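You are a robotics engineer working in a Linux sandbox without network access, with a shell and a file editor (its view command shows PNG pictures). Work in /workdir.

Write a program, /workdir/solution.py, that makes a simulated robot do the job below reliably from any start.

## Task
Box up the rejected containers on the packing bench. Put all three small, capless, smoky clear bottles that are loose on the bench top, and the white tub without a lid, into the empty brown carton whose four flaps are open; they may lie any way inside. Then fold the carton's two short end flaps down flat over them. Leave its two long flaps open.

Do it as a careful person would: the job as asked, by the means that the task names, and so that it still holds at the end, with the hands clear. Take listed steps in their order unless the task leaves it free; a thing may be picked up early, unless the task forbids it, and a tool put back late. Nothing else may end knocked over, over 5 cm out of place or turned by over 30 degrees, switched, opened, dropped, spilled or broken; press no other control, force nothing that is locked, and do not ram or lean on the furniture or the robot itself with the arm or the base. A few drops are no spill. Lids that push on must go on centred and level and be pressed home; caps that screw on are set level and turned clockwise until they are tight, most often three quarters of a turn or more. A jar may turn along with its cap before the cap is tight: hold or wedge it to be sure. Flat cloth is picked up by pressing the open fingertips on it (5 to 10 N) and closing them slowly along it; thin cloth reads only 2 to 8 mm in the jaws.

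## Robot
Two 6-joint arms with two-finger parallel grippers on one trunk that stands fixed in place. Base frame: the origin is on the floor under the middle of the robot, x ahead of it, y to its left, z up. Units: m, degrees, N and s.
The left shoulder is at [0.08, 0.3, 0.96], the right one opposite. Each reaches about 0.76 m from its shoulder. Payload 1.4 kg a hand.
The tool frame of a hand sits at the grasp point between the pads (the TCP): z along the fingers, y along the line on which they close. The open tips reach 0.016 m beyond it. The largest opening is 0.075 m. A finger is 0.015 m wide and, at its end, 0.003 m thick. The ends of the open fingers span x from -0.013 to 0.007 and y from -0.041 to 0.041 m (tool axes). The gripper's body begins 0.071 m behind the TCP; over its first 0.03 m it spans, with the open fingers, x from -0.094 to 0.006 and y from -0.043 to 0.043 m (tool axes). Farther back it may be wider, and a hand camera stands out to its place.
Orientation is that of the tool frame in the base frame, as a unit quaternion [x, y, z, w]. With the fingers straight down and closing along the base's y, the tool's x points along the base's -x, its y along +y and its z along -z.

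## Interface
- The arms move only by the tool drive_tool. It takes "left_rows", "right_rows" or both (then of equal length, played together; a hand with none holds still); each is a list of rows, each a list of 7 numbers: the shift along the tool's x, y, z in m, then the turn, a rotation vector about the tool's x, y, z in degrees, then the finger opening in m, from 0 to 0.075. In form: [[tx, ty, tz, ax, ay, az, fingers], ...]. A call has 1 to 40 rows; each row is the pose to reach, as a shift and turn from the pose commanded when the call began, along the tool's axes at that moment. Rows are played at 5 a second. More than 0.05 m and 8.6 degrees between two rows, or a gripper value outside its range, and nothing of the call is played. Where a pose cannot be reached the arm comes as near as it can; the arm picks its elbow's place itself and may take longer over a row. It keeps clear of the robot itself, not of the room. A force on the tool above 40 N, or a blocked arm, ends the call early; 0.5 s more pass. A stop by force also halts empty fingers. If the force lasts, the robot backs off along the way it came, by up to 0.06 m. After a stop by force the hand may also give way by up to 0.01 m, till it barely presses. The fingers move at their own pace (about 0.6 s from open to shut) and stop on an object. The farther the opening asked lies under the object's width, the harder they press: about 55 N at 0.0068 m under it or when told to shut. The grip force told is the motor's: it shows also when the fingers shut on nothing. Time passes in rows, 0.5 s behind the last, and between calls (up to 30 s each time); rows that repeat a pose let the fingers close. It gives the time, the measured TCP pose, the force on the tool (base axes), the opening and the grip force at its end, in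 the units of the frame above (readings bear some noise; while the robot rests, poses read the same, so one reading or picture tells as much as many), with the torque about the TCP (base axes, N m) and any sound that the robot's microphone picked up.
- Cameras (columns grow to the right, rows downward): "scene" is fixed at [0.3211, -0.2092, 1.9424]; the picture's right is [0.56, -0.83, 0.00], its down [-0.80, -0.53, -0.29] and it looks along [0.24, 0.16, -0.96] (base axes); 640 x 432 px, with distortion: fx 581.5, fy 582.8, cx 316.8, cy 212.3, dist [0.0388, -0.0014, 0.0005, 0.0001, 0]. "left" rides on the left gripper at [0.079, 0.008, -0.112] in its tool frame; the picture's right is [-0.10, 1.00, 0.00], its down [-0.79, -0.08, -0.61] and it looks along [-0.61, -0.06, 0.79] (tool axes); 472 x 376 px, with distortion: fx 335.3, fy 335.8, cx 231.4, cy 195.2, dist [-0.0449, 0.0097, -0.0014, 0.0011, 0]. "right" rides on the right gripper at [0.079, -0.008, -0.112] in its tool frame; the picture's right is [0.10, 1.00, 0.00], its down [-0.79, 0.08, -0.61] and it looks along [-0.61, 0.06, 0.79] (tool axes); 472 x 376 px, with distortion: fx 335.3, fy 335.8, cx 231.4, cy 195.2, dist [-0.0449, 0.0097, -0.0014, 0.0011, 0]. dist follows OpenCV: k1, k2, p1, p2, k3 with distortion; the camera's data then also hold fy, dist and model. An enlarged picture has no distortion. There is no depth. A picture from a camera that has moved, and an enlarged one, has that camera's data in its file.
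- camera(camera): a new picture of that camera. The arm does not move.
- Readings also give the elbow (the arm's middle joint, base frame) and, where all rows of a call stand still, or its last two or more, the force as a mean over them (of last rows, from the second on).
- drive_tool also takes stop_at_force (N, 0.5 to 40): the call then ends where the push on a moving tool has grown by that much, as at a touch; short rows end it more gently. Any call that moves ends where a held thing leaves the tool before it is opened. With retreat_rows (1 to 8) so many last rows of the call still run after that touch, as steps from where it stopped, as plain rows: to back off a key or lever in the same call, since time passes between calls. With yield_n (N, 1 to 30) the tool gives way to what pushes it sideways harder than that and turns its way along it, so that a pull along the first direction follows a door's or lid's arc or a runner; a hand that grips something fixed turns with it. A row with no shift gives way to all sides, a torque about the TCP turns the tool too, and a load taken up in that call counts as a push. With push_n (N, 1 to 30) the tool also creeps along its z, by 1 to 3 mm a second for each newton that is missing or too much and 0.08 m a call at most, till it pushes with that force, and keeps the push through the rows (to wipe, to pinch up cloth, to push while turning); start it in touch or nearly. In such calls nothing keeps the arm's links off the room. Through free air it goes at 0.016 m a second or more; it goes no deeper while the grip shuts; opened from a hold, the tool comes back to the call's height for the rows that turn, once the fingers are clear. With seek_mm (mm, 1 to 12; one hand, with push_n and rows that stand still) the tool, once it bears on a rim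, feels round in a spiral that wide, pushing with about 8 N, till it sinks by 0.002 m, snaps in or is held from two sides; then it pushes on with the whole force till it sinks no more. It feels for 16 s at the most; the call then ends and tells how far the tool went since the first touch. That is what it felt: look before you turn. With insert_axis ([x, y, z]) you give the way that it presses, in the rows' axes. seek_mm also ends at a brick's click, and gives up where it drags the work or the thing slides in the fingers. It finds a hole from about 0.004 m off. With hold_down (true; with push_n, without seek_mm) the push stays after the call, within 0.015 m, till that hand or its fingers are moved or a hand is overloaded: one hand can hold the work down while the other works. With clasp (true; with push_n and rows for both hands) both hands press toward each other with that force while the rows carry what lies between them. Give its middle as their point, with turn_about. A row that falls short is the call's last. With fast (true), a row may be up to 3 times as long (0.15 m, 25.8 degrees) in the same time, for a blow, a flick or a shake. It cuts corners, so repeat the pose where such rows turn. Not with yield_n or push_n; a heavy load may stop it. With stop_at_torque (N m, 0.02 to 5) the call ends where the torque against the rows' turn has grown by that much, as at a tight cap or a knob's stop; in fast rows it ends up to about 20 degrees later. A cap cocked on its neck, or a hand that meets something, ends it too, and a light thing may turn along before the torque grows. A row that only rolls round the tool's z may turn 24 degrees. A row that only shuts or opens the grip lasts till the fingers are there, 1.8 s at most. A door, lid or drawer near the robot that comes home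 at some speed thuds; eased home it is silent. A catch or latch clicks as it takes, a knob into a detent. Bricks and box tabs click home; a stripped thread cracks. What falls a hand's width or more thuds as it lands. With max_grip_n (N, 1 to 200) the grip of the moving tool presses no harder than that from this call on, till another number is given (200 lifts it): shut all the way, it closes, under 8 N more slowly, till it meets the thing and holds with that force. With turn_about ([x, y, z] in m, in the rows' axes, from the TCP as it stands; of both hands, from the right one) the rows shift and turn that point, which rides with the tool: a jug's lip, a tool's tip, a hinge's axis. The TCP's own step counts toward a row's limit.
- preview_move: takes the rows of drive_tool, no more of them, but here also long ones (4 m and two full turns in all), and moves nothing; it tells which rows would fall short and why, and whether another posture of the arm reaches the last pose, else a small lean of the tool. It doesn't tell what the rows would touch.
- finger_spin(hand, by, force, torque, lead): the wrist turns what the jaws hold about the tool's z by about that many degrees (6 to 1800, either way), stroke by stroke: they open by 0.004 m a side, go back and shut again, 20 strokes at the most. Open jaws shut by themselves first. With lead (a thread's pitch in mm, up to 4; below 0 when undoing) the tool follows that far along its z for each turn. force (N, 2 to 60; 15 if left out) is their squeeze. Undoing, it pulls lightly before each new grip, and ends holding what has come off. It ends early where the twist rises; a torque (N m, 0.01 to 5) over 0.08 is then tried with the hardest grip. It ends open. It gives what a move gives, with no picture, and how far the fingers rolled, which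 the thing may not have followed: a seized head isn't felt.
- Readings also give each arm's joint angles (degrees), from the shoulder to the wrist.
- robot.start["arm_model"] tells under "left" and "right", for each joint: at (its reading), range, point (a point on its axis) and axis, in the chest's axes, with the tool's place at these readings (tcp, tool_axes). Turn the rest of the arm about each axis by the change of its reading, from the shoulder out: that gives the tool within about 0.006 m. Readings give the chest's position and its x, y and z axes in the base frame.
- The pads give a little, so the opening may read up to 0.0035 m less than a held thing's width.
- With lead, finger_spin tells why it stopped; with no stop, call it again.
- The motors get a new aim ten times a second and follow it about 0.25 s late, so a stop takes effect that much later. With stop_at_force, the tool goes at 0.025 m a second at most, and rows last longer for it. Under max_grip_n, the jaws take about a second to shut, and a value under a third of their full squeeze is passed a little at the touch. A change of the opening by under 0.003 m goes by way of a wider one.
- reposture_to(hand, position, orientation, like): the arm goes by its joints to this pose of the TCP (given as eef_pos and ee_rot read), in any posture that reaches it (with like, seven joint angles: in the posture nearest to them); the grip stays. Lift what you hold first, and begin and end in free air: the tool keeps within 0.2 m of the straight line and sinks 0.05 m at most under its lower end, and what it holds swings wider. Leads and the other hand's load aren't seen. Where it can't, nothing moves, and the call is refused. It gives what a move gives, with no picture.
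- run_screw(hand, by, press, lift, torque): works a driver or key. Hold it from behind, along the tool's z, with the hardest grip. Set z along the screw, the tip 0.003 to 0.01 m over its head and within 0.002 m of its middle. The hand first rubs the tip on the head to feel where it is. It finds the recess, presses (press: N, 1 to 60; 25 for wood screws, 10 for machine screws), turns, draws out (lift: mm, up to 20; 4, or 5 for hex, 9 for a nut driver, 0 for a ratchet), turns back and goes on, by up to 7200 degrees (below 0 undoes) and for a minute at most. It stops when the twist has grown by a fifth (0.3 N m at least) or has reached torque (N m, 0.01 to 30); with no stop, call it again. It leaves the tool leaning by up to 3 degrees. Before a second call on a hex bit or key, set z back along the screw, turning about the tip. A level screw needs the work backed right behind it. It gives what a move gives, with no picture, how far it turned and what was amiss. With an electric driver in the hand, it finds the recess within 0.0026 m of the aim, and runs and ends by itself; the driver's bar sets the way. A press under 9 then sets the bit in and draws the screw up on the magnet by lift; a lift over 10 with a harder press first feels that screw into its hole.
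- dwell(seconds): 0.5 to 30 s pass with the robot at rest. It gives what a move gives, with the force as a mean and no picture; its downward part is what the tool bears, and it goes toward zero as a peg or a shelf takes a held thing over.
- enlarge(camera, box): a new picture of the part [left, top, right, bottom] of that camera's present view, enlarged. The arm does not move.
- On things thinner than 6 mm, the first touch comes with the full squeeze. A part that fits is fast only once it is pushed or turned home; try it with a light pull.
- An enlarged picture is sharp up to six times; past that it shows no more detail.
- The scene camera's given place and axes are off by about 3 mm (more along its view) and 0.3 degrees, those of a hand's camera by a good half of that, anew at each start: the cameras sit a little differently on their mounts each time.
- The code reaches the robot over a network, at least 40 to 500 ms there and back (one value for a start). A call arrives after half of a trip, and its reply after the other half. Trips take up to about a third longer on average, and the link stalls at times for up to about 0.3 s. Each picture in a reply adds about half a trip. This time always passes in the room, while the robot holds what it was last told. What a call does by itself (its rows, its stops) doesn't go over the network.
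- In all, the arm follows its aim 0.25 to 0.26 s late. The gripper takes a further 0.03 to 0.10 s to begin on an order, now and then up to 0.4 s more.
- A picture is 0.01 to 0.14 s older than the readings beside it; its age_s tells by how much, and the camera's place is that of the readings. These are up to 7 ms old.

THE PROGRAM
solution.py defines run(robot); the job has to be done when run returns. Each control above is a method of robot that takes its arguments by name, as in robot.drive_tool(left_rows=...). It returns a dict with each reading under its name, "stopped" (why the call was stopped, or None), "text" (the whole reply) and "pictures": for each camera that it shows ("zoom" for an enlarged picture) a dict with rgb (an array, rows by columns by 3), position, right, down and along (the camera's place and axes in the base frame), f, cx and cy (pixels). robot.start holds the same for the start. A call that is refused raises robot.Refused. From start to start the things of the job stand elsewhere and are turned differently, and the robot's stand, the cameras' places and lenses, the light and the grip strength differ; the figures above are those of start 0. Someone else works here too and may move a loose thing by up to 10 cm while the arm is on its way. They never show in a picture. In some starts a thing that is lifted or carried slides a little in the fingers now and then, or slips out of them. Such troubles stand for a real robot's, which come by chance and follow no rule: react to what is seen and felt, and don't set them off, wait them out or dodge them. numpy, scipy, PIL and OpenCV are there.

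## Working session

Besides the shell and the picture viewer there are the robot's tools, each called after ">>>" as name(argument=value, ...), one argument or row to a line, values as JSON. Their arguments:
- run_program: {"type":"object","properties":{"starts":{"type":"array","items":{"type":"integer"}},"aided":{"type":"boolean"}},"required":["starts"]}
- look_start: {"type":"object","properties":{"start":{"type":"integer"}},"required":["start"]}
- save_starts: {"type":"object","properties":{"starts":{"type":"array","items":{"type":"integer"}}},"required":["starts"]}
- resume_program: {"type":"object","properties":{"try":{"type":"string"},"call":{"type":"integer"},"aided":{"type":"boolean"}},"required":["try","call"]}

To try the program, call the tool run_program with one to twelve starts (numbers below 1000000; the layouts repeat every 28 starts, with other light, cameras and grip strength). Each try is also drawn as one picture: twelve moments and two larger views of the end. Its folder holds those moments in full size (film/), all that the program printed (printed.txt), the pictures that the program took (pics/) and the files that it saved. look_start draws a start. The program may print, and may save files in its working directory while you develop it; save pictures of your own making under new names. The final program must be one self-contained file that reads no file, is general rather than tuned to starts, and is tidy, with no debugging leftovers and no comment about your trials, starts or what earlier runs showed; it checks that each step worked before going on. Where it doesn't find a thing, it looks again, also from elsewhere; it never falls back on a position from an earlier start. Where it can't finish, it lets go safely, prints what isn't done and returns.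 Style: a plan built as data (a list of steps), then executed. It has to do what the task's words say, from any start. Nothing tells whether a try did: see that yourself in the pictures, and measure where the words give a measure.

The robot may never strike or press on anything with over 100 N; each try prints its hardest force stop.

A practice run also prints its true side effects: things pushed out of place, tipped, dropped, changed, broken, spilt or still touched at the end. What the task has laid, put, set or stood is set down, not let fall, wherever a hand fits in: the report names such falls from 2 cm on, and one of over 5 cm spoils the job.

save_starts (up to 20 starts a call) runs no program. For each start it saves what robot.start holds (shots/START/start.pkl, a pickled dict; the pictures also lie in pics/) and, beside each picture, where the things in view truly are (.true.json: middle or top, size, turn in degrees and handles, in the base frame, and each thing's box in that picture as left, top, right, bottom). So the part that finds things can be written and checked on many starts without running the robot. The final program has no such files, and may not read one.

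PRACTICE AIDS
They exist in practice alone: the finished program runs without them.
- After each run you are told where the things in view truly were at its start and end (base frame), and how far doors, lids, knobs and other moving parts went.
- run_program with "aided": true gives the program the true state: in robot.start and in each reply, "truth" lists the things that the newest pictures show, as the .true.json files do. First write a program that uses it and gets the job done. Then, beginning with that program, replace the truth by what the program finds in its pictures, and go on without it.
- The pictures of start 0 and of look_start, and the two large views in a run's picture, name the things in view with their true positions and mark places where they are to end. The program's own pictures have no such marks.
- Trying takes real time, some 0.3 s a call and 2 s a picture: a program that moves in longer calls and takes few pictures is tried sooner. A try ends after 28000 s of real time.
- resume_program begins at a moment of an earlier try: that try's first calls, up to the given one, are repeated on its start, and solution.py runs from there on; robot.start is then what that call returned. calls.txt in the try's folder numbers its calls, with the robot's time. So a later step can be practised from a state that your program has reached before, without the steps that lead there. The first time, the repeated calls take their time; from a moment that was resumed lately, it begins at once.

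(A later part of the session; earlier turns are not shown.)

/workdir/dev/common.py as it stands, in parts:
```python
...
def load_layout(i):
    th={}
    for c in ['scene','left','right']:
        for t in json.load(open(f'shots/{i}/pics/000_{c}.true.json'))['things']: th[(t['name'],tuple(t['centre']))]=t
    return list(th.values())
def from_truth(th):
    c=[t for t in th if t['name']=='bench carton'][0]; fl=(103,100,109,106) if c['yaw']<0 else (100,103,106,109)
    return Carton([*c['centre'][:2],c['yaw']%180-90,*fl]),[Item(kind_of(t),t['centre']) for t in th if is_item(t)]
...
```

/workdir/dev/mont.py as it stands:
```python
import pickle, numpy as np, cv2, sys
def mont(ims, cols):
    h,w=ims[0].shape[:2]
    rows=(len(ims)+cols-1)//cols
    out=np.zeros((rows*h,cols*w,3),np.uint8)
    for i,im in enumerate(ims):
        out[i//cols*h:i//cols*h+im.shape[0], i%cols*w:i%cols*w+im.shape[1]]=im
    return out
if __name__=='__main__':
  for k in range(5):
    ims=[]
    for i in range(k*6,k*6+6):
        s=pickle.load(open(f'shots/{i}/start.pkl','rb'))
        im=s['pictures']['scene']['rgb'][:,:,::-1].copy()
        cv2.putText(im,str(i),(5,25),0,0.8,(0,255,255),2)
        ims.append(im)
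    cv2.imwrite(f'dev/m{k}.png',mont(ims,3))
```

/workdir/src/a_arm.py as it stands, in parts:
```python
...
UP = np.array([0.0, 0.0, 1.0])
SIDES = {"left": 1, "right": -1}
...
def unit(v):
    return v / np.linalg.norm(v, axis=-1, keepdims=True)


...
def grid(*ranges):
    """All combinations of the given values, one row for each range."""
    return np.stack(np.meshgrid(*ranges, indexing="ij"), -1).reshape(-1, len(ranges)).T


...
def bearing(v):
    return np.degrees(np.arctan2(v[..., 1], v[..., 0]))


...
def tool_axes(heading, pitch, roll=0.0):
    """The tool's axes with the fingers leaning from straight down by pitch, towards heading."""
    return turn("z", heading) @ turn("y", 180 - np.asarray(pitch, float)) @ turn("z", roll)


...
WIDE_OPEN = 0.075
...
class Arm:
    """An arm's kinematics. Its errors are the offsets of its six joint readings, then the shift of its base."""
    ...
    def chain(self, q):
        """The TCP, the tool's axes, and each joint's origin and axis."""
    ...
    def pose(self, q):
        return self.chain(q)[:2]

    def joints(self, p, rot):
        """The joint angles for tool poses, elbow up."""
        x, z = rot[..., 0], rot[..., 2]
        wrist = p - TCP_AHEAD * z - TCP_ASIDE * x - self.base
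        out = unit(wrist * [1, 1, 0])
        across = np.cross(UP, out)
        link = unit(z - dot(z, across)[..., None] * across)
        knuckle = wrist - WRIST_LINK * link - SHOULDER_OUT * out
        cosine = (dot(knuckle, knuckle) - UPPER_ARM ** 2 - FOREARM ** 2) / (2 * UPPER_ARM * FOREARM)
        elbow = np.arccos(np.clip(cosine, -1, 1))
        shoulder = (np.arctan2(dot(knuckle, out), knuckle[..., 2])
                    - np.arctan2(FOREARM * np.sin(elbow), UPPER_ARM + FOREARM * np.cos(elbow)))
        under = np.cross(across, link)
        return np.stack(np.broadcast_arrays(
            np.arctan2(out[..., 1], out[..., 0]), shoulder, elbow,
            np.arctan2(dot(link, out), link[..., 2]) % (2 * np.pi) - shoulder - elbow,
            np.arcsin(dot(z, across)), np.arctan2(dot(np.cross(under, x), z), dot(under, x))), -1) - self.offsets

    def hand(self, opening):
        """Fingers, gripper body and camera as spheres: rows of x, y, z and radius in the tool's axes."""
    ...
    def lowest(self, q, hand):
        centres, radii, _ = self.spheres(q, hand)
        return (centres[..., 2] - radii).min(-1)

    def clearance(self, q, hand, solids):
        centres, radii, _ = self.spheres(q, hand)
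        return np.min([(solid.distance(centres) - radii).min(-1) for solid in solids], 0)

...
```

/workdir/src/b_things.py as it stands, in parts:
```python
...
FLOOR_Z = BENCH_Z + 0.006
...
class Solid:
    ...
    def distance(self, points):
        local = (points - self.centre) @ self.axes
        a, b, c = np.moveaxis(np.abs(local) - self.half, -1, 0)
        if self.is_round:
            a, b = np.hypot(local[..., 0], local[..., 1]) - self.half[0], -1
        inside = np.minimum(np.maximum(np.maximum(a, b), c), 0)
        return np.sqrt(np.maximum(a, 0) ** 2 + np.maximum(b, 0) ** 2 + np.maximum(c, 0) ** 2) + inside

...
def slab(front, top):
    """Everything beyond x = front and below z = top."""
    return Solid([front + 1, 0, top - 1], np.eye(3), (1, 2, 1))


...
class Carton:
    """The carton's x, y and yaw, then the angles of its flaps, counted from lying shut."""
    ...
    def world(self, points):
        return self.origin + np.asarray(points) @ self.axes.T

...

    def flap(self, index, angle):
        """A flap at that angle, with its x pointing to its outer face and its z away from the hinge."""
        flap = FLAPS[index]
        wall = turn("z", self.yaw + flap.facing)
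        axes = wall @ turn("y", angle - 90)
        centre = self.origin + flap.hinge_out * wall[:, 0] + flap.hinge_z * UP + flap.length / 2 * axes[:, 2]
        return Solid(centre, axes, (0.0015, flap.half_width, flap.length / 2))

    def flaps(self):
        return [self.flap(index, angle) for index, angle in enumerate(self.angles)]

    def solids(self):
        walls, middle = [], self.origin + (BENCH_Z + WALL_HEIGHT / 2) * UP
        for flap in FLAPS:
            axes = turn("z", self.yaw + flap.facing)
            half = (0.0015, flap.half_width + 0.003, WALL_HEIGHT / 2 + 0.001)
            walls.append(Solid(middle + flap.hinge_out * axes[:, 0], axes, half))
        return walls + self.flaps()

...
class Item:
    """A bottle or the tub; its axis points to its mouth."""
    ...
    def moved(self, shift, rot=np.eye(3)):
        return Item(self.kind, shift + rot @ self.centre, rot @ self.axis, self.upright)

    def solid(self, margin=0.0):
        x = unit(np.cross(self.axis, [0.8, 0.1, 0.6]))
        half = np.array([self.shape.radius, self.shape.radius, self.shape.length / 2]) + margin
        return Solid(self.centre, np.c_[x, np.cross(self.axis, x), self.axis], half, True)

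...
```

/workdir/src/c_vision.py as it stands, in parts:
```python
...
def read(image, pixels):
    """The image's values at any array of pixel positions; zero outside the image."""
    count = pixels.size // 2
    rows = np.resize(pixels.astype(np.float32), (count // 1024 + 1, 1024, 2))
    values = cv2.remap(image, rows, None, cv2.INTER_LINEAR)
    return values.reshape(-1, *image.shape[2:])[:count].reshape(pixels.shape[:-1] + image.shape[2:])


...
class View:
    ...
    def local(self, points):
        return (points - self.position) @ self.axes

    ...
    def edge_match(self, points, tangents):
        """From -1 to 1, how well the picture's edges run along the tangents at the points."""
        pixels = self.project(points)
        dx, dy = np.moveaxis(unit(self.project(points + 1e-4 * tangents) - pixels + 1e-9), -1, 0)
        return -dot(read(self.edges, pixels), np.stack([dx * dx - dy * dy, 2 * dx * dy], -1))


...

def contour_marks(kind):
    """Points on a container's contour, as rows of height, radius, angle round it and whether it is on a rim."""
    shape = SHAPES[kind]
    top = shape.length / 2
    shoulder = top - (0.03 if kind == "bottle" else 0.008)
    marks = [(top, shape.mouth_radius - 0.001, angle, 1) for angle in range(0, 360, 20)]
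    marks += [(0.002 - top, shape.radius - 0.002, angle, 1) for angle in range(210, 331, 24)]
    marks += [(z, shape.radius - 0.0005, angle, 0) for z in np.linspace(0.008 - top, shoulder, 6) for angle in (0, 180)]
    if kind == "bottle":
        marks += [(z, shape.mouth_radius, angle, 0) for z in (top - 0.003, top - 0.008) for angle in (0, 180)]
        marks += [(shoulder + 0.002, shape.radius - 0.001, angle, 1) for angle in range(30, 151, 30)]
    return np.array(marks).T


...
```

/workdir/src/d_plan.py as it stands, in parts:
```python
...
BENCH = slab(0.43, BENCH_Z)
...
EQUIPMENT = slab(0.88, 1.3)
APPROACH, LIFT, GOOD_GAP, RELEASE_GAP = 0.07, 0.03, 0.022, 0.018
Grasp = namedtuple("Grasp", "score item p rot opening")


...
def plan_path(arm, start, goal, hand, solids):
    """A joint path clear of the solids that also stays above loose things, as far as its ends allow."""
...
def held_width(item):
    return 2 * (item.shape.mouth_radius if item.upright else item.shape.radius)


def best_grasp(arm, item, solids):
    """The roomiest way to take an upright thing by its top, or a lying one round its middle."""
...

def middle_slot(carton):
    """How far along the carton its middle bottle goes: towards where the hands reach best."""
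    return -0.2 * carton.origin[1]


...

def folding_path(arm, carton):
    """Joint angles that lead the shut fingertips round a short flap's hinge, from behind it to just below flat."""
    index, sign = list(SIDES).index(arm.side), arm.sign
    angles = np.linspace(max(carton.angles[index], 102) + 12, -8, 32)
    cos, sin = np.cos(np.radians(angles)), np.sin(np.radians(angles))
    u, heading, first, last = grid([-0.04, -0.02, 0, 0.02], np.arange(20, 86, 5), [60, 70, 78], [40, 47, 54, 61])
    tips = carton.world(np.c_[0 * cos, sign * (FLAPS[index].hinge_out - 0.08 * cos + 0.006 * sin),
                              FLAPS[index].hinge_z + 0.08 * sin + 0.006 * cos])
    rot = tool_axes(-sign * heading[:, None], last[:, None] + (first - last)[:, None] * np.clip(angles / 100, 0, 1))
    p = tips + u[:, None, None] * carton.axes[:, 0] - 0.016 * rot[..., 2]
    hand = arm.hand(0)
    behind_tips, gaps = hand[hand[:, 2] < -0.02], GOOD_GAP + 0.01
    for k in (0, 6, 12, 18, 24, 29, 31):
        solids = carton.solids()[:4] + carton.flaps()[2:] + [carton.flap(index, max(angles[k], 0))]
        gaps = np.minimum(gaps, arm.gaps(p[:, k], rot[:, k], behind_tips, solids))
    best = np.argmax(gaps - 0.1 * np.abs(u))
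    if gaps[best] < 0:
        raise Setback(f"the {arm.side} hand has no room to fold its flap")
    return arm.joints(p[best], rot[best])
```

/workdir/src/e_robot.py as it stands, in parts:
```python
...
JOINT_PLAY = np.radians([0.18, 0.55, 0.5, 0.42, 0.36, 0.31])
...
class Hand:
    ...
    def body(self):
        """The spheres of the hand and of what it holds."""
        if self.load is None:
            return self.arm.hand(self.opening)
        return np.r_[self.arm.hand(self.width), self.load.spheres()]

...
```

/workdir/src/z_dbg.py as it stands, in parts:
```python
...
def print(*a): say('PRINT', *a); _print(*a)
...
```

```bash
cd /workdir; cat > dev/t13.py <<'E'
exec(open('dev/common.py').read())
R=[]
for n,run in enumerate(sorted(glob.glob('runs/'+sys.argv[1]))):
    T=pickle.load(open(run+'/log.pkl','rb'))['track']
    if '008_start24' in run: T=T[:-26]
    prev={}
    for side,q,goal,aim,loaded in T:
        a=Arm(side); p=a.pose(q)[0]; pa=a.pose(aim)[0]; e=p-pa; out=unit((p-a.base)*[1,1,0])
        if np.degrees(aim[2])<float(sys.argv[2]) and side in prev: R.append((np.degrees(aim[2]),'%d %s ld%d q3 %.1f dq %s lead %s lag %s sum23 %.2f out %.1f z %.1f'%(n,side[0],loaded,np.degrees(aim[2]),np.degrees(q-prev[side])[1:4].round(),(np.degrees(aim-goal))[1:4].round(1),np.degrees(aim-q)[1:4].round(1),np.degrees(aim-q)[1:4].sum(),e@out*1e3,e[2]*1e3)))
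        prev[side]=q
for r in sorted(R): print(r[1])
E
python3 dev/t13.py '00[78]*' 32 | sed 's/  */ /g'
```

```text
1 r ld1 q3 10.5 dq [ 4. -9. 11.] lead [ 0.6 -0.5 0.4] lag [ 1.5 -0. 2.2] sum23 3.76 out 7.7 z 21.6
2 r ld1 q3 10.5 dq [ 3. -6. 8.] lead [-0.6 -0.5 0.4] lag [1.1 0.9 5. ] sum23 7.00 out 16.2 z 28.9
3 l ld1 q3 10.5 dq [-13. -5. -7.] lead [-0.5 -0.5 0.4] lag [-0.4 -0.3 -0.1] sum23 -0.77 out 1.3 z -7.1
3 l ld1 q3 10.5 dq [-13. -8. -1.] lead [-0.5 -0.5 0.4] lag [-1.8 3. -1.9] sum23 -0.58 out 1.4 z -3.8
2 r ld1 q3 10.5 dq [ 35. -30. 13.] lead [ 0.6 -0.5 0.4] lag [ 2.1 -2.9 1.6] sum23 0.88 out -0.4 z 8.1
1 r ld1 q3 10.7 dq [-2. -2. -2.] lead [-0.6 -0.5 -0.4] lag [-0.3 -1.5 0.7] sum23 -1.00 out -1.1 z -10.9
2 r ld1 q3 10.7 dq [-22. 3. -6.] lead [-0.5 -0.5 0.4] lag [ 0. -1.8 0.7] sum23 -1.07 out 2.9 z -10.9
2 r ld0 q3 11.4 dq [ 4. -12. 10.] lead [ 0.6 -0.5 0.4] lag [-0.8 0.4 -0.1] sum23 -0.61 out 0.2 z -7.6
2 l ld1 q3 11.4 dq [ 21. -13. 22.] lead [0.6 0.3 0.4] lag [-0. 2.4 -1.1] sum23 1.29 out 2.5 z 13.0
3 l ld0 q3 11.9 dq [ 2. -9. 7.] lead [ 0.6 -0.5 0.4] lag [ 0.5 -1.4 1. ] sum23 0.05 out -0.0 z -1.9
1 r ld1 q3 12.1 dq [ 3. -8. 10.] lead [ 0.6 -0.5 0.4] lag [ 0.6 -1.5 1.1] sum23 0.15 out -0.1 z -1.0
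2 l ld1 q3 12.2 dq [18. -5. 11.] lead [0.6 0.5 0.4] lag [ 1.1 -1.6 0.7] sum23 0.13 out -1.2 z 2.5
3 r ld0 q3 12.2 dq [ 3. -11. 9.] lead [ 0.6 -0.5 0.4] lag [ 0.3 -1.4 0.9] sum23 -0.17 out -0.2 z -3.9
3 l ld1 q3 12.4 dq [11. 2. 22.] lead [ 0.6 -0.5 0.4] lag [ 0.4 -0.6 0.1] sum23 -0.15 out -1.0 z 0.3
3 l ld1 q3 12.5 dq [ 31. -27. 26.] lead [0.6 0.4 0.4] lag [ 0.5 -1.1 0.9] sum23 0.33 out 0.3 z 0.6
3 l ld0 q3 13.5 dq [ 2. -11. 10.] lead [ 0.6 -0.5 0.4] lag [ 0.2 -1.5 0.9] sum23 -0.46 out -0.8 z -6.6
3 r ld1 q3 13.6 dq [13. 2. 17.] lead [0.6 0.5 0.4] lag [ 1.1 -1.5 0.8] sum23 0.48 out -0.1 z 4.4
2 l ld0 q3 14.1 dq [ 3. -10. 8.] lead [ 0.6 -0.5 0.4] lag [-0.5 0. 0.4] sum23 -0.12 out 0.9 z -4.8
1 r ld0 q3 14.3 dq [-0. -4. 4.] lead [ 0.6 -0.5 0.4] lag [ 1.1 -0.9 0.6] sum23 0.79 out 0.4 z 7.2
3 r ld1 q3 15.0 dq [ 1. -29. -3.] lead [ 0.5 -0.5 0.4] lag [-0.6 1.6 -0.9] sum23 0.05 out 0.2 z 1.7
2 r ld0 q3 15.2 dq [ 9. -16. 5.] lead [ 0.6 -0.5 0.4] lag [ 1.4 -0.5 0.6] sum23 1.52 out 1.1 z 14.8
3 l ld1 q3 15.8 dq [10. 9. 14.] lead [0.6 0.5 0.4] lag [ 0.4 -0.2 0.2] sum23 0.44 out 0.4 z 4.0
2 l ld0 q3 16.0 dq [ 2. -5. 7.] lead [ 0.6 -0.5 0.4] lag [-0.4 -1.1 0.7] sum23 -0.69 out -0.7 z -9.4
3 r ld0 q3 16.1 dq [ 12. -22. 9.] lead [ 0.5 -0.5 0.4] lag [ 0.5 -1.7 0.6] sum23 -0.59 out -1.1 z -3.7
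3 l ld1 q3 16.3 dq [ 2. -11. 10.] lead [ 0.6 -0.5 0.4] lag [-0.3 0.7 -0.5] sum23 -0.13 out 0.0 z -0.2
3 l ld1 q3 17.1 dq [ 3. -12. 10.] lead [ 0.6 -0.5 0.4] lag [-1.1 2. -1. ] sum23 -0.13 out 1.1 z -1.1
3 l ld0 q3 17.7 dq [ 1. -7. 7.] lead [ 0.6 -0.5 0.4] lag [ 0.6 -0.9 0.7] sum23 0.35 out 0.1 z 1.6
1 l ld0 q3 18.1 dq [ 54. -85. 22.] lead [ 0.5 -0.5 0.4] lag [ 0.8 -0.8 0.6] sum23 0.62 out -0.6 z 2.9
2 l ld1 q3 18.7 dq [ 1. -28. -1.] lead [ 0.5 -0.5 0.4] lag [ 0.1 -0.1 -0.3] sum23 -0.24 out -0.7 z -0.1
2 l ld0 q3 18.9 dq [ 17. -12. 1.] lead [ 0.5 -0.5 0.4] lag [ 1.7 -1.9 0.6] sum23 0.46 out -3.4 z 4.9
3 l ld1 q3 18.9 dq [ -1. 8. -18.] lead [0.6 0.5 0.4] lag [ 1.5 -1.8 1.2] sum23 0.95 out 0.0 z 8.1
1 r ld0 q3 19.6 dq [ 7. -10. -0.] lead [ 0.6 -0.5 0.4] lag [ 0.7 -0.4 0.6] sum23 0.92 out 0.8 z 7.5
2 r ld0 q3 20.1 dq [ 24. -41. 23.] lead [ 0.5 -0.5 0.4] lag [ 0.8 -0. 0. ] sum23 0.77 out -1.8 z 5.7
1 r ld0 q3 20.2 dq [ 7. -10. -0.] lead [ 0.6 -0.5 0.4] lag [ 1. -1. 0.9] sum23 0.96 out 0.4 z 7.3
2 l ld1 q3 20.5 dq [ 2. -31. -1.] lead [ 0.5 -0.5 0.4] lag [ 1.1 -1.4 0.5] sum23 0.11 out -2.3 z 2.7
2 r ld0 q3 21.2 dq [ 56. -80. 20.] lead [ 0.5 -0.5 0.4] lag [ 1.8 -2.5 1.1] sum23 0.36 out -3.5 z 2.7
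1 l ld0 q3 21.7 dq [ 11. -23. 11.] lead [ 0.5 -0.5 0.4] lag [ 0.9 -1.1 0.8] sum23 0.61 out -0.7 z 2.6
1 r ld1 q3 21.7 dq [-26. 12. -10.] lead [-0.5 0.5 0.4] lag [-0.8 -0.6 0.2] sum23 -1.13 out 3.3 z -11.7
1 r ld1 q3 21.7 dq [-0. 8. -6.] lead [-0.6 0.5 -0.4] lag [-1.6 2.1 -1.4] sum23 -0.93 out 0.0 z -6.6
2 l ld1 q3 21.8 dq [ -4. 13. -10.] lead [-0.6 0.5 -0.4] lag [ 1.5 -0.3 0.1] sum23 1.33 out 0.4 z 15.7
2 r ld1 q3 21.9 dq [-2. 9. -8.] lead [ 0.1 0.5 -0.4] lag [ 1.4 -0.8 0.4] sum23 1.07 out 0.8 z 11.3
1 l ld0 q3 22.1 dq [-0. -6. 6.] lead [ 0.6 -0.5 0.4] lag [ 1.5 -1.8 1.4] sum23 1.07 out -0.3 z 8.1
1 l ld1 q3 22.7 dq [16. -2. 11.] lead [0.6 0.5 0.4] lag [ 0.7 -0.9 0.2] sum23 -0.06 out -1.5 z 1.6
2 l ld0 q3 22.7 dq [ 22. -39. 23.] lead [ 0.5 -0.5 0.4] lag [ 0.2 0.2 -0.2] sum23 0.12 out -1.1 z 1.9
1 r ld0 q3 23.1 dq [-0. -7. 6.] lead [ 0.6 -0.5 0.4] lag [ 1.6 -2.2 1.7] sum23 1.07 out -0.1 z 5.8
2 l ld1 q3 23.1 dq [-3. 10. -9.] lead [ 0.6 0.5 -0.4] lag [ 1.6 -0.7 0. ] sum23 0.92 out -0.8 z 13.5
3 l ld1 q3 23.6 dq [-2. 9. -8.] lead [ 0.6 0.5 -0.4] lag [ 0.4 1.1 -0.7] sum23 0.76 out 1.3 z 10.2
2 l ld0 q3 23.9 dq [ 6. -6. 3.] lead [-0.6 0.5 -0.4] lag [0.1 0.8 0.9] sum23 1.73 out 5.4 z 7.5
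2 r ld0 q3 24.1 dq [13. -4. -6.] lead [ 0.5 -0.5 -0.4] lag [ 1.6 -1.3 1.1] sum23 1.35 out -0.8 z 6.8
3 r ld1 q3 24.1 dq [-2. 10. -8.] lead [ 0.6 0.5 -0.4] lag [ 1. -0.9 -0.6] sum23 -0.46 out -3.0 z 3.9
1 r ld1 q3 24.3 dq [ 35. -35. 43.] lead [ 0.6 -0.5 0.4] lag [ 0.4 0.1 -0. ] sum23 0.49 out 0.3 z 4.5
3 l ld0 q3 24.7 dq [ 12. -19. 7.] lead [ 0.6 -0.5 0.4] lag [ 1.3 -1.6 1.1] sum23 0.79 out -0.2 z 6.8
1 l ld1 q3 25.0 dq [ 1. -30. -11.] lead [ 0.5 -0.5 0.4] lag [ 0.5 -0.2 -0.3] sum23 0.02 out -1.8 z 3.0
2 r ld1 q3 25.8 dq [ 7. 14. 11.] lead [ 0.6 0.5 -0.4] lag [ 1.1 -0.5 -0.2] sum23 0.36 out -1.8 z 8.1
2 l ld0 q3 25.8 dq [ 53. -78. 20.] lead [ 0.5 -0.5 0.4] lag [-0. 0. 0.] sum23 0.03 out 0.2 z -0.0
3 l ld0 q3 25.9 dq [ 12. -19. 7.] lead [ 0.6 -0.5 0.4] lag [ 1. -1. 0.8] sum23 0.80 out 0.5 z 6.5
0 l ld0 q3 26.0 dq [ 12. -16. 4.] lead [-0.5 0.5 -0.4] lag [ 0.5 1.4 -1.3] sum23 0.61 out -1.0 z 11.9
2 r ld0 q3 26.0 dq [ 1. -7. 7.] lead [-0.3 -0.5 0.4] lag [-1.2 0.1 -0.5] sum23 -1.55 out -1.1 z -13.3
3 l ld1 q3 26.2 dq [-2. 10. -9.] lead [ 0.6 0.5 -0.4] lag [0.5 0.2 0. ] sum23 0.70 out 0.9 z 6.6
3 l ld1 q3 26.8 dq [ 0. 6. -6.] lead [ 0.6 0.5 -0.4] lag [ 0.6 0.6 -0.9] sum23 0.22 out -0.4 z 8.3
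1 r ld0 q3 27.3 dq [ 73. -75. 6.] lead [ 0.5 -0.5 0.4] lag [ 1.2 -1.5 0.9] sum23 0.72 out -1.4 z 2.9
0 l ld0 q3 27.5 dq [ 47. -76. 21.] lead [ 0.6 -0.5 0.4] lag [ 0.5 -0.1 0.2] sum23 0.57 out -0.6 z 3.1
2 r ld0 q3 27.9 dq [ 6. -6. 2.] lead [-0.5 0.5 -0.4] lag [0.4 0.3 1.4] sum23 2.15 out 6.3 z 9.1
1 r ld0 q3 27.9 dq [-2. 0. -5.] lead [ 0.5 -0.5 0.4] lag [ 1.3 -1. 0.6] sum23 0.91 out -0.5 z 7.7
1 l ld0 q3 28.2 dq [ 9. -11. 8.] lead [-0.5 0.5 -0.4] lag [ 0.5 0.8 -0.5] sum23 0.88 out 0.7 z 9.9
0 l ld0 q3 28.6 dq [-6. 4. -0.] lead [-0.5 0.5 -0.4] lag [-1. 0.2 -0.1] sum23 -0.85 out 1.0 z -8.5
2 l ld0 q3 28.9 dq [ 14. -30. 27.] lead [ 0.5 -0.5 0.4] lag [ 0.8 -0.1 0.4] sum23 1.08 out 0.9 z 8.3
1 r ld0 q3 29.3 dq [ 4. -2. 0.] lead [-0.5 0.5 -0.4] lag [ 0. 2.2 -1.8] sum23 0.53 out 0.5 z 11.3
2 r ld0 q3 29.4 dq [ 43. -72. 55.] lead [ 0.5 -0.5 0.4] lag [ 0.3 0.2 -0.1] sum23 0.46 out -0.6 z 2.7
3 l ld0 q3 29.9 dq [ 28. -43. 25.] lead [ 0.6 -0.5 0.4] lag [ 0.8 -0.8 0.5] sum23 0.49 out -1.2 z 2.1
0 r ld0 q3 30.3 dq [ 23. -51. 59.] lead [-0.5 0.5 -0.4] lag [ 0.4 1.4 -1. ] sum23 0.86 out 0.9 z 11.1
1 r ld0 q3 30.5 dq [ 5. -6. -2.] lead [ 0.6 -0.5 -0.4] lag [ 0.7 -0.3 -0.5] sum23 -0.13 out -1.9 z 4.6
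1 r ld0 q3 30.6 dq [ 5. -6. -2.] lead [ 0.6 -0.5 -0.4] lag [ 0.5 0.3 -1.1] sum23 -0.30 out -1.9 z 5.7
1 l ld1 q3 30.6 dq [-0. 7. -8.] lead [ 0.6 0.5 -0.4] lag [0.5 0.4 0.1] sum23 0.92 out 1.3 z 8.6
0 r ld0 q3 30.9 dq [ 23. -40. 23.] lead [ 0.6 -0.5 0.4] lag [0.2 0.1 0.1] sum23 0.46 out 0.1 z 2.2
0 l ld0 q3 31.1 dq [ 23. -39. 23.] lead [ 0.6 -0.5 0.4] lag [ 0.6 -0.5 0.4] sum23 0.54 out -1.0 z 2.5
2 l ld0 q3 31.1 dq [ 42. -70. 54.] lead [ 0.5 -0.5 0.4] lag [ 1.1 -1.4 0.9] sum23 0.64 out -1.8 z 2.0
0 r ld0 q3 31.3 dq [ 46. -72. 21.] lead [ 0.6 -0.5 0.4] lag [ 0.7 -0.7 0.5] sum23 0.51 out -0.8 z 2.0
1 r ld0 q3 31.5 dq [-5. 4. -2.] lead [-0.5 0.5 -0.4] lag [-0.8 -0.1 -0. ] sum23 -0.86 out 0.3 z -8.3
2 r ld0 q3 31.7 dq [ 7. -11. 1.] lead [ 0.6 -0.5 0.4] lag [ 0.7 -0.5 0.3] sum23 0.59 out -0.6 z 6.0
0 r ld0 q3 31.9 dq [-0. -6. 6.] lead [-0.5 -0.5 0.4] lag [-0.7 -0.3 0.2] sum23 -0.77 out -0.4 z -9.1
2 r ld0 q3 32.0 dq [ 13. -28. 26.] lead [ 0.5 -0.5 0.4] lag [ 1.4 -1.6 1.1] sum23 0.90 out -1.0 z 6.2
```

```bash
cd /workdir; cat > dev/t14.py <<'E'
exec(open('dev/common.py').read())
from scipy.optimize import least_squares
D=[]
for n,run in enumerate(sorted(glob.glob('runs/'+sys.argv[1]))):
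    T=pickle.load(open(run+'/log.pkl','rb'))['track']
    if '008_start24' in run: T=T[:-26]
    prev={}
    for side,q,goal,aim,loaded in T:
        a=Arm(side); p,Rr,o,axs=a.chain(q)
        J=np.r_[np.cross(axs,p-o).T,0.15*axs.T]; reach=np.hypot(*(o[4]-a.base)[:2])
        if side in prev and p[0]>0.4: D.append((J,(aim-goal)/JOINT_PLAY,aim-q,reach,loaded,np.abs(q-prev[side]).max()<np.radians(13),n*2+(side=='left')))
        prev[side]=q
J,d,lag,reach,ld,slow,grp=map(np.array,zip(*D))
def res(x,mode):
    play=np.tile(x[:6],(len(J),1)); play[:,1]*=(reach/0.5)**x[6] if mode>0 else 1
    if mode>2: play*=1+x[11]*slow[:,None]
    bias=np.zeros_like(play)
    if mode>1: bias[:,1]=(x[7]+x[8]*ld)*reach/0.5; bias[:,2]=x[9]; bias[:,3]=x[10]
    return np.einsum('nij,nj->ni',J,lag-np.radians(play*d+bias))*1e3
x0=np.r_[np.degrees(JOINT_PLAY),np.zeros(6)]
def st(r): return 'z: med|%.1f| p90 %.1f mean %.1f  xy p90 %.1f'%(np.median(abs(r[:,2])),np.percentile(abs(r[:,2]),90),r[:,2].mean(),np.percentile(np.hypot(r[:,0],r[:,1]),90))
r=res(x0,0); print(len(r),'now',st(r),'| slow',st(r[slow]))
for mode in range(4):
    f=least_squares(lambda x:res(x,mode).ravel(),x0,loss='soft_l1',f_scale=2); r=res(f.x,mode); print(mode,f.x,st(r),'| slow',st(r[slow]))
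print([round(np.median(r[grp==g,2]),1) for g in np.unique(grp)])
E
python3 dev/t14.py '00[78]*'
```

```text
201 now z: med|2.7| p90 8.9 mean -0.2  xy p90 2.4 | slow z: med|3.4| p90 10.0 mean -0.2  xy p90 2.1
0 [0.18 0.65 0.5  0.21 0.3  0.17 0.   0.   0.   0.   0.   0.  ] z: med|2.2| p90 8.3 mean 0.2  xy p90 2.3 | slow z: med|2.4| p90 9.3 mean 0.0  xy p90 2.3
1 [0.18 0.65 0.49 0.2  0.3  0.17 0.19 0.   0.   0.   0.   0.  ] z: med|2.2| p90 8.5 mean 0.2  xy p90 2.3 | slow z: med|2.5| p90 9.6 mean 0.1  xy p90 2.3
2 [ 0.18  0.71  0.47  0.21  0.3   0.17  0.33  0.17 -0.27 -0.34  0.2   0.  ] z: med|1.5| p90 8.3 mean -0.6  xy p90 2.3 | slow z: med|1.6| p90 11.4 mean -0.8  xy p90 2.0
3 [ 0.17  0.61  0.45  0.22  0.28  0.15  0.14  0.16 -0.25 -0.25  0.12  0.24] z: med|1.3| p90 7.5 mean -0.5  xy p90 2.2 | slow z: med|1.4| p90 11.2 mean -0.4  xy p90 2.1
[np.float64(0.3), np.float64(0.1), np.float64(-0.8), np.float64(0.1), np.float64(-0.4), np.float64(0.0), np.float64(0.2), np.float64(0.6)]
```

```bash
cd /workdir; awk '$1>178 && $1<200' runs/008_start0/notes.txt | cut -c1-150; echo; grep -B6 -A3 -E 'track right \[ *[0-9.-]+ +[0-9.-]+ +2[0-9]\.|track right \[ *[0-9.-]+ +[0-9.-]+ +1[0-9]\.' runs/008_start23/notes.txt | cut -c1-150; python3 - <<'E'
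import pickle
s=pickle.load(open('/workdir/shots/0/start.pkl','rb'))
print([(j['at'],j['range']) for j in s['arm_model']['right']['joints']] if 'joints' in s['arm_model']['right'] else s['arm_model']['right'])
E
```

```text
 182.1   track right [ 1.8 -1.   4.2] [ 0.  -0.4  0.  -0.5 -0.2 -0.2]
 182.1   sight [-0.1  0.8  2.9] 0.60
 184.6   sight [1.7 3.9 0.6] 0.61
 189.8   fingers 0.0 0.032
 191.8 PRINT pack container 4 of 4: a move ended early: the arm was held back
 194.1   track right [-0.7  0.9 -4.8] [ 0.1 -0.1  1.  -0.6 -0.2  0.4]
 194.1   path gap 1
 199.1   fingers 0.05 0.0498
 199.1   released at [ 112.1 -217.7  863.4] tilt 0 50/66

 205.4   scores b0.76 b0.72 b0.67 t0.43 t~0.44
 205.4 SLOW find_items 7.7
 205.4 survey carton [649.8   1.4] 0.2 e [-0.2  1.4] loose b[726, -198]e[0, 2, 0] packed b[625, 68]e[0, 0, 0] b[626, -59]e[0, -1, 0] t[687, 8]e[0, 1, 
 205.4 grasp right b[726, -198]e[0, 2, 0] 55/74 score 3
 220.7   sight [2.3 3.5 2.4] 0.58
 223.4   sight [ 0.5 -0.3  0.6] 0.56
 226.0   track right [ 1.  -0.7 10.8] [-0.1 -0.9 -0.  -0.2  0.2  0. ]
 228.6   fingers 0.0 0.0331
 231.6   track right [16.6 -1.8 38.8] [-0.2 -1.6 -1.4 -4.6  0.6 -1.2]
 231.6   path gap -6
--
 258.6   scores b0.73 b0.66 b0.65 t0.43 t~0.44
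 258.6 SLOW find_items 8.3
 258.6 survey carton [649.8   1.4] 0.2 e [-0.2  1.4] loose packed b[625, 68]e[0, 0, 0] b[626, -59]e[0, -1, 0] b[630, 9]e[-1, 0, 0] t[687, 9]e[0, 3, -1
 278.1   track left [1.3 0.3 4.9] [-0.  -0.3 -0.4  0.   0.3  0.2]
 283.2 STOP drive_tool None ['heard: thud, thud']
 283.2   track left [ 5.7 -1.4 10.9] [-0.  -0.6 -0.3 -1.3  0.1  0.2]
 283.2   track right [ 6.6  1.1 12.5] [-0.  -0.9  0.2 -1.8 -0.2 -0.3]
 286.7   track left [-0.5 -1.3 -6.6] [-0.2  0.6  0.   0.1  0.3 -0.2]
 286.7   track right [ 0.1  0.2 -5. ] [ 0.   0.4  0.2 -0.2 -0.1  0.1]
 313.7 PRINT The containers are in the carton and its short flaps are down.
{'at': [0.24, 7.98, 0.0, 118.38, 53.5, 90.24, -0.18], 'range': [[-148.0, 173.0], [-88.0, 118.0], [0.0, 0.0], [2.0, 175.0], [-88.0, 88.0], [2.0, 178.0], [-118.0, 118.0]], 'point': [[0.06, -0.3, -0.0409], [0.08, -0.2999, 0.0], [0.08, -0.2999, 0.0], [0.1166, -0.2997, 0.2614], [0.3495, -0.2988, 0.1646], [0.3892, -0.2986, 0.0907], [0.3498, -0.2989, 0.0553]], 'axis': [[0.0, 0.0, 1.0], [-0.0042, 1.0, 0.0], [0.0, 0.0, 0.0], [-0.0042, 1.0, 0.0], [-0.0042, 1.0, 0.0], [-1.0, -0.0042, -0.0026], [0.0026, -0.0042, -1.0]], 'slides': [False, False, False, False, False, False, False], 'tcp': [0.3061, -0.2998, -0.0759], 'tool_axes': [[-1.0, -0.0073, -0.0025], [-0.0073, 1.0, -0.0042], [0.0026, -0.0042, -1.0]]}
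```

```bash
cd /workdir; cp -r src dev/src_008; python3 - <<'E'
import re
def sub(path, old, new, count=1):
    s=open(path).read(); assert s.count(old)>=1,(path,old); open(path,'w').write(s.replace(old,new,count))
sub('src/a_arm.py','''    def joints(self, p, rot):
        """The joint angles for tool poses, elbow up."""''','''    def joints(self, p, rot, least_bend=0.0):
        """The joint angles for tool poses, elbow up; an arm that cannot reach a pose points towards it."""''')
sub('src/a_arm.py','elbow = np.arccos(np.clip(cosine, -1, 1))','elbow = np.arccos(np.clip(cosine, -1, np.cos(least_bend)))')
sub('src/b_things.py','''    def flap(self, index, angle):''','''    def with_short_flaps(self, angles):
        return Carton(np.r_[self.state[:3], angles, self.angles[2:]])

    def flap(self, index, angle):''')
sub('src/b_things.py','''    def solid(self, margin=0.0):''','''    def held(self, p, rot):
        """The same thing in the axes of a tool at that pose."""
        return self.moved(-p @ rot, rot.T)

    def solid(self, margin=0.0):''')
sub('src/c_vision.py','''def contour_marks(kind):''','''def flap_angle(view, carton, index):
    """The angle at which a flap's three free edges lie best on the picture's edges."""
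    angles, share = np.arange(-6, 136), np.linspace(-0.9, 0.9, 16)
    marks = np.vstack([grid([0], share, [1]).T, grid([0], [-1, 1], share[::2]).T])
    scores = []
    for angle in angles:
        flap = carton.flap(index, angle)
        tangents = np.where(marks[:, 2:] == 1, flap.axes[:, 1], flap.axes[:, 2])
        scores.append(view.edge_match(flap.centre + (marks * flap.half) @ flap.axes.T, tangents).mean())
    return angles[np.argmax(scores)]


def contour_marks(kind):''')
s=open('src/d_plan.py').read()
a=s.index('def middle_slot'); b=s.index('def folding_path')
new='''def comfort(gap):
    """What a clearance is worth: zero when it is ample, and falling ever faster as it runs out."""
    return np.minimum(gap - GOOD_GAP, 0) + 2 * np.minimum(gap - 0.01, 0) + 10 * np.minimum(gap - 0.003, 0)


class Placings:
    """Tool poses that set a load down in the carton, the best one for each of many spots, and their scores."""

    def __init__(self, arm, load, carton, packed):
        self.arm, self.load, self.carton = arm, load, carton
        self.body = np.r_[arm.hand(min(held_width(load) + RELEASE_GAP, WIDE_OPEN)), load.spheres()]
        self.packed = [item.solid(-GRAZE) for item in packed]
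        # The tub is taller than the hinges, so it goes where the folded flaps leave a gap.
        u, v = grid(np.linspace(-0.06, 0.06, 9), np.linspace(-1, 1, 15) * (0.02 if load.kind == "tub" else 0.105))
        random = np.random.default_rng(0)
        low, high = np.array([[-100, 30, -20, 0], [0, 75, 20, 0.035]])
        options = low + (high - low) * random.random((len(u), 24, 4))
        for spread in (0.12, 0.08, 0.06, 0.04, 0.03, 0.02, 0):
            scores = self.rate(np.c_[np.repeat(np.c_[u, v], options.shape[1], 0), options.reshape(-1, 4)])[0]
            best = options[np.arange(len(u)), scores.reshape(len(u), -1).argmax(1)][:, None]
            scatter = spread * (high - low) * random.normal(size=(len(u), 8, 4))
            options = np.hstack([best, np.clip(best + scatter, low, high)])
        self.scores, self.p, self.rot = self.rate(np.c_[u, v, best[:, 0]])

    def rate(self, options):
        u, v, heading, pitch, roll, drop = options.T
        arm, load, spheres, walls = self.arm, self.load, self.load.spheres(), self.carton.solids()
        rot = tool_axes(heading * arm.sign, pitch, roll * arm.sign)
        below = (spheres[:, 3] - rot[:, 2] @ (spheres[:, :3] - load.centre).T).max(1)
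        p = self.carton.world(np.c_[u, v, FLOOR_Z + below + drop]) - rot @ load.centre
        gaps = np.minimum(arm.gaps(p, rot, self.body, walls + self.packed),
                          arm.gaps(p + LIFT * UP, rot, self.body, walls))
        tilt = np.degrees(np.arccos(np.clip((rot @ load.axis)[:, 2], -1, 1)))
        cost = 0.03 * np.hypot(u, v) + 0.4 * drop + np.maximum(drop - 0.006, 0) + 3 * np.maximum(drop - 0.013, 0)
        cost += load.upright * (1.5e-4 * tilt + 1e-3 * np.maximum(tilt - 12, 0))
        return comfort(gaps) - cost, p, rot

    def comfort_beside(self, other):
        """For each of these poses, how well the hand clears the other load at each of its spots."""
        centres = self.p[:, None] + self.body[:, :3] @ np.swapaxes(self.rot, 1, 2)
        return np.transpose([comfort((other.load.moved(p, rot).solid(-GRAZE).distance(centres) - self.body[:, 3]).min(1))
                             for p, rot in zip(other.p, other.rot)])


def best_place(placings):
    """The tool pose for the first load, such that all the loads find room in the carton, in any order."""
    chosen, totals = np.zeros((1, 0), int), np.zeros(1)
    for later in placings:
        totals = totals[:, None] + later.scores
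        for earlier, spots in zip(placings, chosen.T):
            totals += np.minimum(earlier.comfort_beside(later), later.comfort_beside(earlier).T)[spots]
        rows, spots = np.unravel_index(np.argsort(-totals, axis=None)[:3000], totals.shape)
        chosen, totals = np.c_[chosen[rows], spots], totals[rows, spots]
    first = placings[0]
    return first.p[chosen[0, 0]], first.rot[chosen[0, 0]]


'''
open('src/d_plan.py','w').write(s[:a]+new+s[b:])
sub('src/d_plan.py','''APPROACH, LIFT, GOOD_GAP, RELEASE_GAP = 0.07, 0.03, 0.022, 0.018
''','''APPROACH, LIFT, GOOD_GAP, RELEASE_GAP = 0.07, 0.03, 0.022, 0.018
GRAZE = 0.005  # how much less room is kept round things that are packed, since they may be nudged
''')
E
cat > dev/t3.py <<'E'
exec(open('dev/common.py').read())
def hp(R):
    z=R[:,2]; return '%d/%d'%(round(float(bearing(z))),round(np.degrees(np.arccos(-z[2]))))
mode=sys.argv[1]
E={'0':np.zeros(9),'-':np.r_[np.radians([0,0,0,-3,0,0]),-0.016,0,0.001],'+':np.r_[np.radians([0,0,0,3.3,0,0]),0.012,0,0]}[mode]
ARMS={s:Arm(s,E) for s in SIDES}
for i in map(int,sys.argv[2:]):
  C,loose=from_truth(load_layout(i)); packed=[]; t=time.time(); out=''
  try:
    while loose:
        side=lambda it:"left" if C.local(it.centre)[1]>0 else "right"
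        S=lambda it:C.solids()+[k.solid(-0.005*(k in packed)) for k in loose+packed if k is not it]+[slab(max(0.76,it.centre[0]+0.06),0.935)]
        G=sorted([best_grasp(ARMS[side(it)],it,S(it)) for it in loose],key=lambda g:-g.score)
        g=G[0]; it=g.item; a=ARMS[side(it)]; park=a.joints(np.array([0.27,0.4*a.sign,1.0]),tool_axes(0,25))
        P=[Placings(ARMS[side(k.item)],k.item.held(k.p,k.rot),C,packed) for k in G]
        op=min(0.075,held_width(it)+0.018); load=P[0].load; p,R=best_place(P)
        gap=a.gaps(p[None],R[None],P[0].body,C.solids())[0]; gap2=a.gaps(p[None],R[None],P[0].body,[k.solid() for k in packed]+[slab(2,0)])[0]
        c=p+R@load.centre; drop=a.lowest(a.joints(p,R),load.spheres())-FLOOR_Z; c[2]=FLOOR_Z+it.shape.length/2
        gg=a.gaps(g.p[None],g.rot[None],a.hand(g.opening),S(it))[0]
        out+='|%s%s %2d>%2d/%2d %s d%d t%d'%(a.side[0],it.kind[0],min(gg*1e3,99),gap*1e3,min(gap2*1e3,99),(C.local(c)[:2]*1e3).round().astype(int).tolist(),drop*1e3,np.degrees(np.arccos((R@load.axis)[2])))
        for q0,q1,H,ob in((a.joints(g.p+LIFT*UP,g.rot),a.joints(p+LIFT*UP,R),np.r_[a.hand(held_width(it)),load.spheres()],[]),(a.joints(p+LIFT*UP,R),park,a.hand(op),[Item(it.kind,c).solid(-0.005)])):
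            path=plan_path(a,q0,q1,H,S(it)[:-1]+[BENCH]+ob); out+=' %d'%(1e3*a.clearance(path,H,C.solids()).min())
        loose.remove(it); packed.append(Item(it.kind,c))
    for a in ARMS.values():
        q=folding_path(a,C); out+=' F%d'%(1e3*a.clearance(q,a.hand(0),C.flaps()[2:]).min())
  except Setback as e: out+=str(e)
  print(mode,i,out.replace(', ',','),'%.0fs'%(time.time()-t),flush=True)
E
export OMP_NUM_THREADS=1; (python3 dev/t3.py - 24 23 13 5 > dev/a.txt &  python3 dev/t3.py 0 24 19 3 16 > dev/b.txt; wait); cat dev/a.txt dev/b.txt
```

```text
- 24 |rb 41> 3/99 [-45,-90] d5 t14 7 7|lt 34> 8/37 [60,-11] d0 t4 8 10|rb 99> 4/13 [-15,0] d5 t11 8 8|lb 38> 6/18 [60,75] d2 t4 6 6 F18 F36 12s
- 23 |lb 29> 5/99 [60,75] d0 t2 5 5|rb 61>10/33 [-15,30] d8 t14 16 16|lt 47>14/ 6 [45,9] d9 t11 17 19|rb 10> 6/30 [60,-90] d3 t12 6 6 F22 F22 11s
- 13 |rb 66> 4/99 [-30,-105] d0 t22 9 9|rb 38> 1/16 [60,-90] d2 t4 1 1|lb 38> 7/99 [60,75] d0 t5 8 8|lt 22>16/31 [15,-3] d7 t7 19 19 F22 F22 13s
- 5 |rb 89>11/99 [-15,0] d5 t13 16 16|rb 30>20/28 [15,75] d3 t3 23 23|lb 99>21/28 [15,-75] d8 t7 33 33|lt 38>16/ 7 [45,14] d0 t1 18 18 F34 F34 14s
0 24 |rb 99>10/99 [-30,15] d1 t2 11 11|rb 41>11/45 [60,-60] d6 t4 12 12|lt 34>18/12 [45,6] d0 t2 22 22|lb 38> 9/ 2 [-30,-90] d0 t11 21 15 F21 F28 12s
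0 19 |rb 36>10/99 [60,-60] d13 t14 13 13|rb 55>18/36 [-15,30] d2 t5 20 20|lt 99> 9/ 4 [60,3] d3 t7 9 15|lb 23>17/17 [-15,-45] d6 t7 32 27 F30 F30 11s
0 3 |rb 99>19/99 [45,30] d5 t4 31 28|lb 81>25/29 [45,-75] d2 t4 31 27|lt 61>15/ 9 [0,-17] d0 t4 20 20|rb 22>18/15 [-15,75] d2 t7 31 29 F57 F51 15s
0 16 |lt 69> 9/99 [60,14] d0 t6 9 11|lb 99>18/22 [-30,-30] d7 t9 19 19|rb 27>20/15 [-15,30] d0 t6 21 21|rb 99>35/15 [30,90] d3 t9 36 38 F49 F50 14s
```

```bash
cd /workdir; python3 - <<'E'
def sub(path, old, new, count=1):
    s=open(path).read(); assert s.count(old)>=1,(path,old); open(path,'w').write(s.replace(old,new,count))
s=open('src/d_plan.py').read()
a=s.index('def comfort(gap)'); b=s.index('def best_place')
new='''def comfort(gap):
    """What a clearance is worth: zero when it is ample, and falling ever faster as it runs out."""
    return np.minimum(gap - GOOD_GAP, 0) + 2 * np.minimum(gap - 0.01, 0) + 10 * np.minimum(gap - 0.003, 0)


class Placings:
    """Tool poses that set a load down in the carton, the best one for each of many spots, and their scores."""

    def __init__(self, arm, load, carton, packed):
        self.arm, self.load, self.carton, self.packed = arm, load, carton, packed
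        self.body = np.r_[arm.hand(min(held_width(load) + RELEASE_GAP, WIDE_OPEN)), load.spheres()]
        # The tub is taller than the hinges, so it goes where the folded flaps leave a gap.
        along = np.linspace(-0.02, 0.02, 5) if load.kind == "tub" else np.linspace(-0.105, 0.105, 15)
        spots = grid(np.linspace(-0.06, 0.06, 9), along).T
        neighbours = np.argsort(np.linalg.norm(spots - spots[:, None], axis=-1))[:, [0, 0, 0, 0, 0, 1, 2, 3, 4]]
        random = np.random.default_rng(0)
        low, high = np.array([[-100, 30, -25, 0], [0, 75, 25, 0.035]])
        options = low + (high - low) * random.random((len(spots), 24, 4))
        for spread in np.geomspace(0.15, 0.015, 10):
            scores = self.rate(np.repeat(spots, options.shape[1], 0), options.reshape(-1, 4))[0]
            best = options[np.arange(len(spots)), scores.reshape(len(spots), -1).argmax(1)]
            scatter = spread * (high - low) * random.normal(size=(*neighbours.shape, 4))
            options = np.hstack([best[:, None], np.clip(best[neighbours] + scatter, low, high)])
        self.scores, self.p, self.rot = self.rate(spots, best)

    def rate(self, spots, options):
        arm, load, spheres, (heading, pitch, roll, drop) = self.arm, self.load, self.load.spheres(), options.T
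        rot = tool_axes(heading * arm.sign, pitch, roll * arm.sign)
        below = (spheres[:, 3] - rot[:, 2] @ (spheres[:, :3] - load.centre).T).max(1)
        p = self.carton.world(np.c_[spots, FLOOR_Z + below + drop]) - rot @ load.centre
        gaps = np.min([arm.gaps(p + lift * UP, rot, self.body, self.carton.solids()) for lift in (0, LIFT)], 0)
        tilt = np.degrees(np.arccos(np.clip((rot @ load.axis)[:, 2], -1, 1)))
        cost = 0.03 * np.linalg.norm(spots, axis=1) + 0.6 * drop + 3 * np.maximum(drop - 0.012, 0)
        cost += load.upright * (1.5e-4 * tilt + 1e-3 * np.maximum(tilt - 15, 0))
        return comfort(gaps) - cost + self.comfort_beside(self.packed, p, rot).sum(0), p, rot

    def comfort_beside(self, items, p, rot):
        """How well the hand and its load clear each item at each pose; it matters less, as items may be nudged."""
        centres = p[:, None] + self.body[:, :3] @ np.swapaxes(rot, 1, 2)
        gaps = [(item.solid(-GRAZE).distance(centres) - self.body[:, 3]).min(1) for item in items]
        return 0.25 * comfort(np.reshape(gaps, (len(items), len(p))))

    def comfort_with(self, other):
        """The same for another load at each of its spots."""
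        return self.comfort_beside([other.load.moved(*pose) for pose in zip(other.p, other.rot)], self.p, self.rot)


'''
open('src/d_plan.py','w').write(s[:a]+new+s[b:])
sub('src/d_plan.py','np.minimum(earlier.comfort_beside(later), later.comfort_beside(earlier).T)[spots]','np.minimum(later.comfort_with(earlier), earlier.comfort_with(later).T)[spots]')
E
export OMP_NUM_THREADS=1; (python3 dev/t3.py - 24 23 13 5 > dev/a.txt &  python3 dev/t3.py 0 24 19 3 16 > dev/b.txt; wait); cat dev/a.txt dev/b.txt
```

```text
- 24 |rb 41> 9/99 [-30,30] d13 t12 15 15|lt 34>16/18 [45,20] d0 t4 16 16|rb 99>12/ 8 [60,-45] d8 t9 15 15|lb 38>14/20 [-15,-45] d11 t10 19 19 F18 F36 13s
- 23 |lb 29>11/99 [-15,-30] d10 t10 19 19|rb 61>11/13 [-15,30] d12 t14 22 22|lt 47>14/ 5 [45,20] d5 t6 15 15|rb 10> 8/20 [60,-75] d5 t12 12 12 F22 F22 11s
- 13 |rb 66>11/99 [-15,30] d12 t14 22 22|rb 38> 7/58 [60,-60] d11 t11 7 7|lb 38> 8/16 [60,75] d7 t4 8 8|lt 22>15/ 3 [15,-20] d9 t10 17 25 F22 F22 11s
- 5 |rb 89>20/99 [45,30] d0 t5 25 25|rb 30>22/10 [0,75] d0 t10 39 32|lb 99>22/23 [0,-90] d8 t7 29 29|lt 38>22/ 9 [0,-20] d0 t4 26 26 F34 F34 14s
0 24 |rb 99>13/99 [-30,30] d2 t3 19 19|rb 41>10/39 [60,-60] d2 t8 10 10|lt 34>17/20 [45,20] d0 t2 18 18|lb 38>18/10 [-15,-60] d0 t2 21 21 F21 F28 12s
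0 19 |rb 36>15/99 [-15,45] d5 t3 18 18|rb 55>13/48 [60,-45] d6 t2 14 14|lt 99>19/ 9 [0,-20] d3 t3 20 20|lb 23>11/16 [60,60] d1 t6 11 11 F30 F30 12s
0 3 |rb 99>21/99 [0,60] d1 t6 40 29|lb 81>25/25 [45,-75] d0 t5 27 26|lt 61>21/23 [-15,-20] d1 t8 29 29|rb 22>22/ 3 [45,0] d1 t6 23 23 F57 F51 13s
0 16 |lt 69>17/99 [45,-10] d0 t3 22 23|lb 99>17/ 8 [-30,-30] d1 t3 17 17|rb 27>22/15 [45,75] d0 t6 32 26|rb 99>27/16 [-30,60] d0 t5 43 34 F49 F50 19s
```

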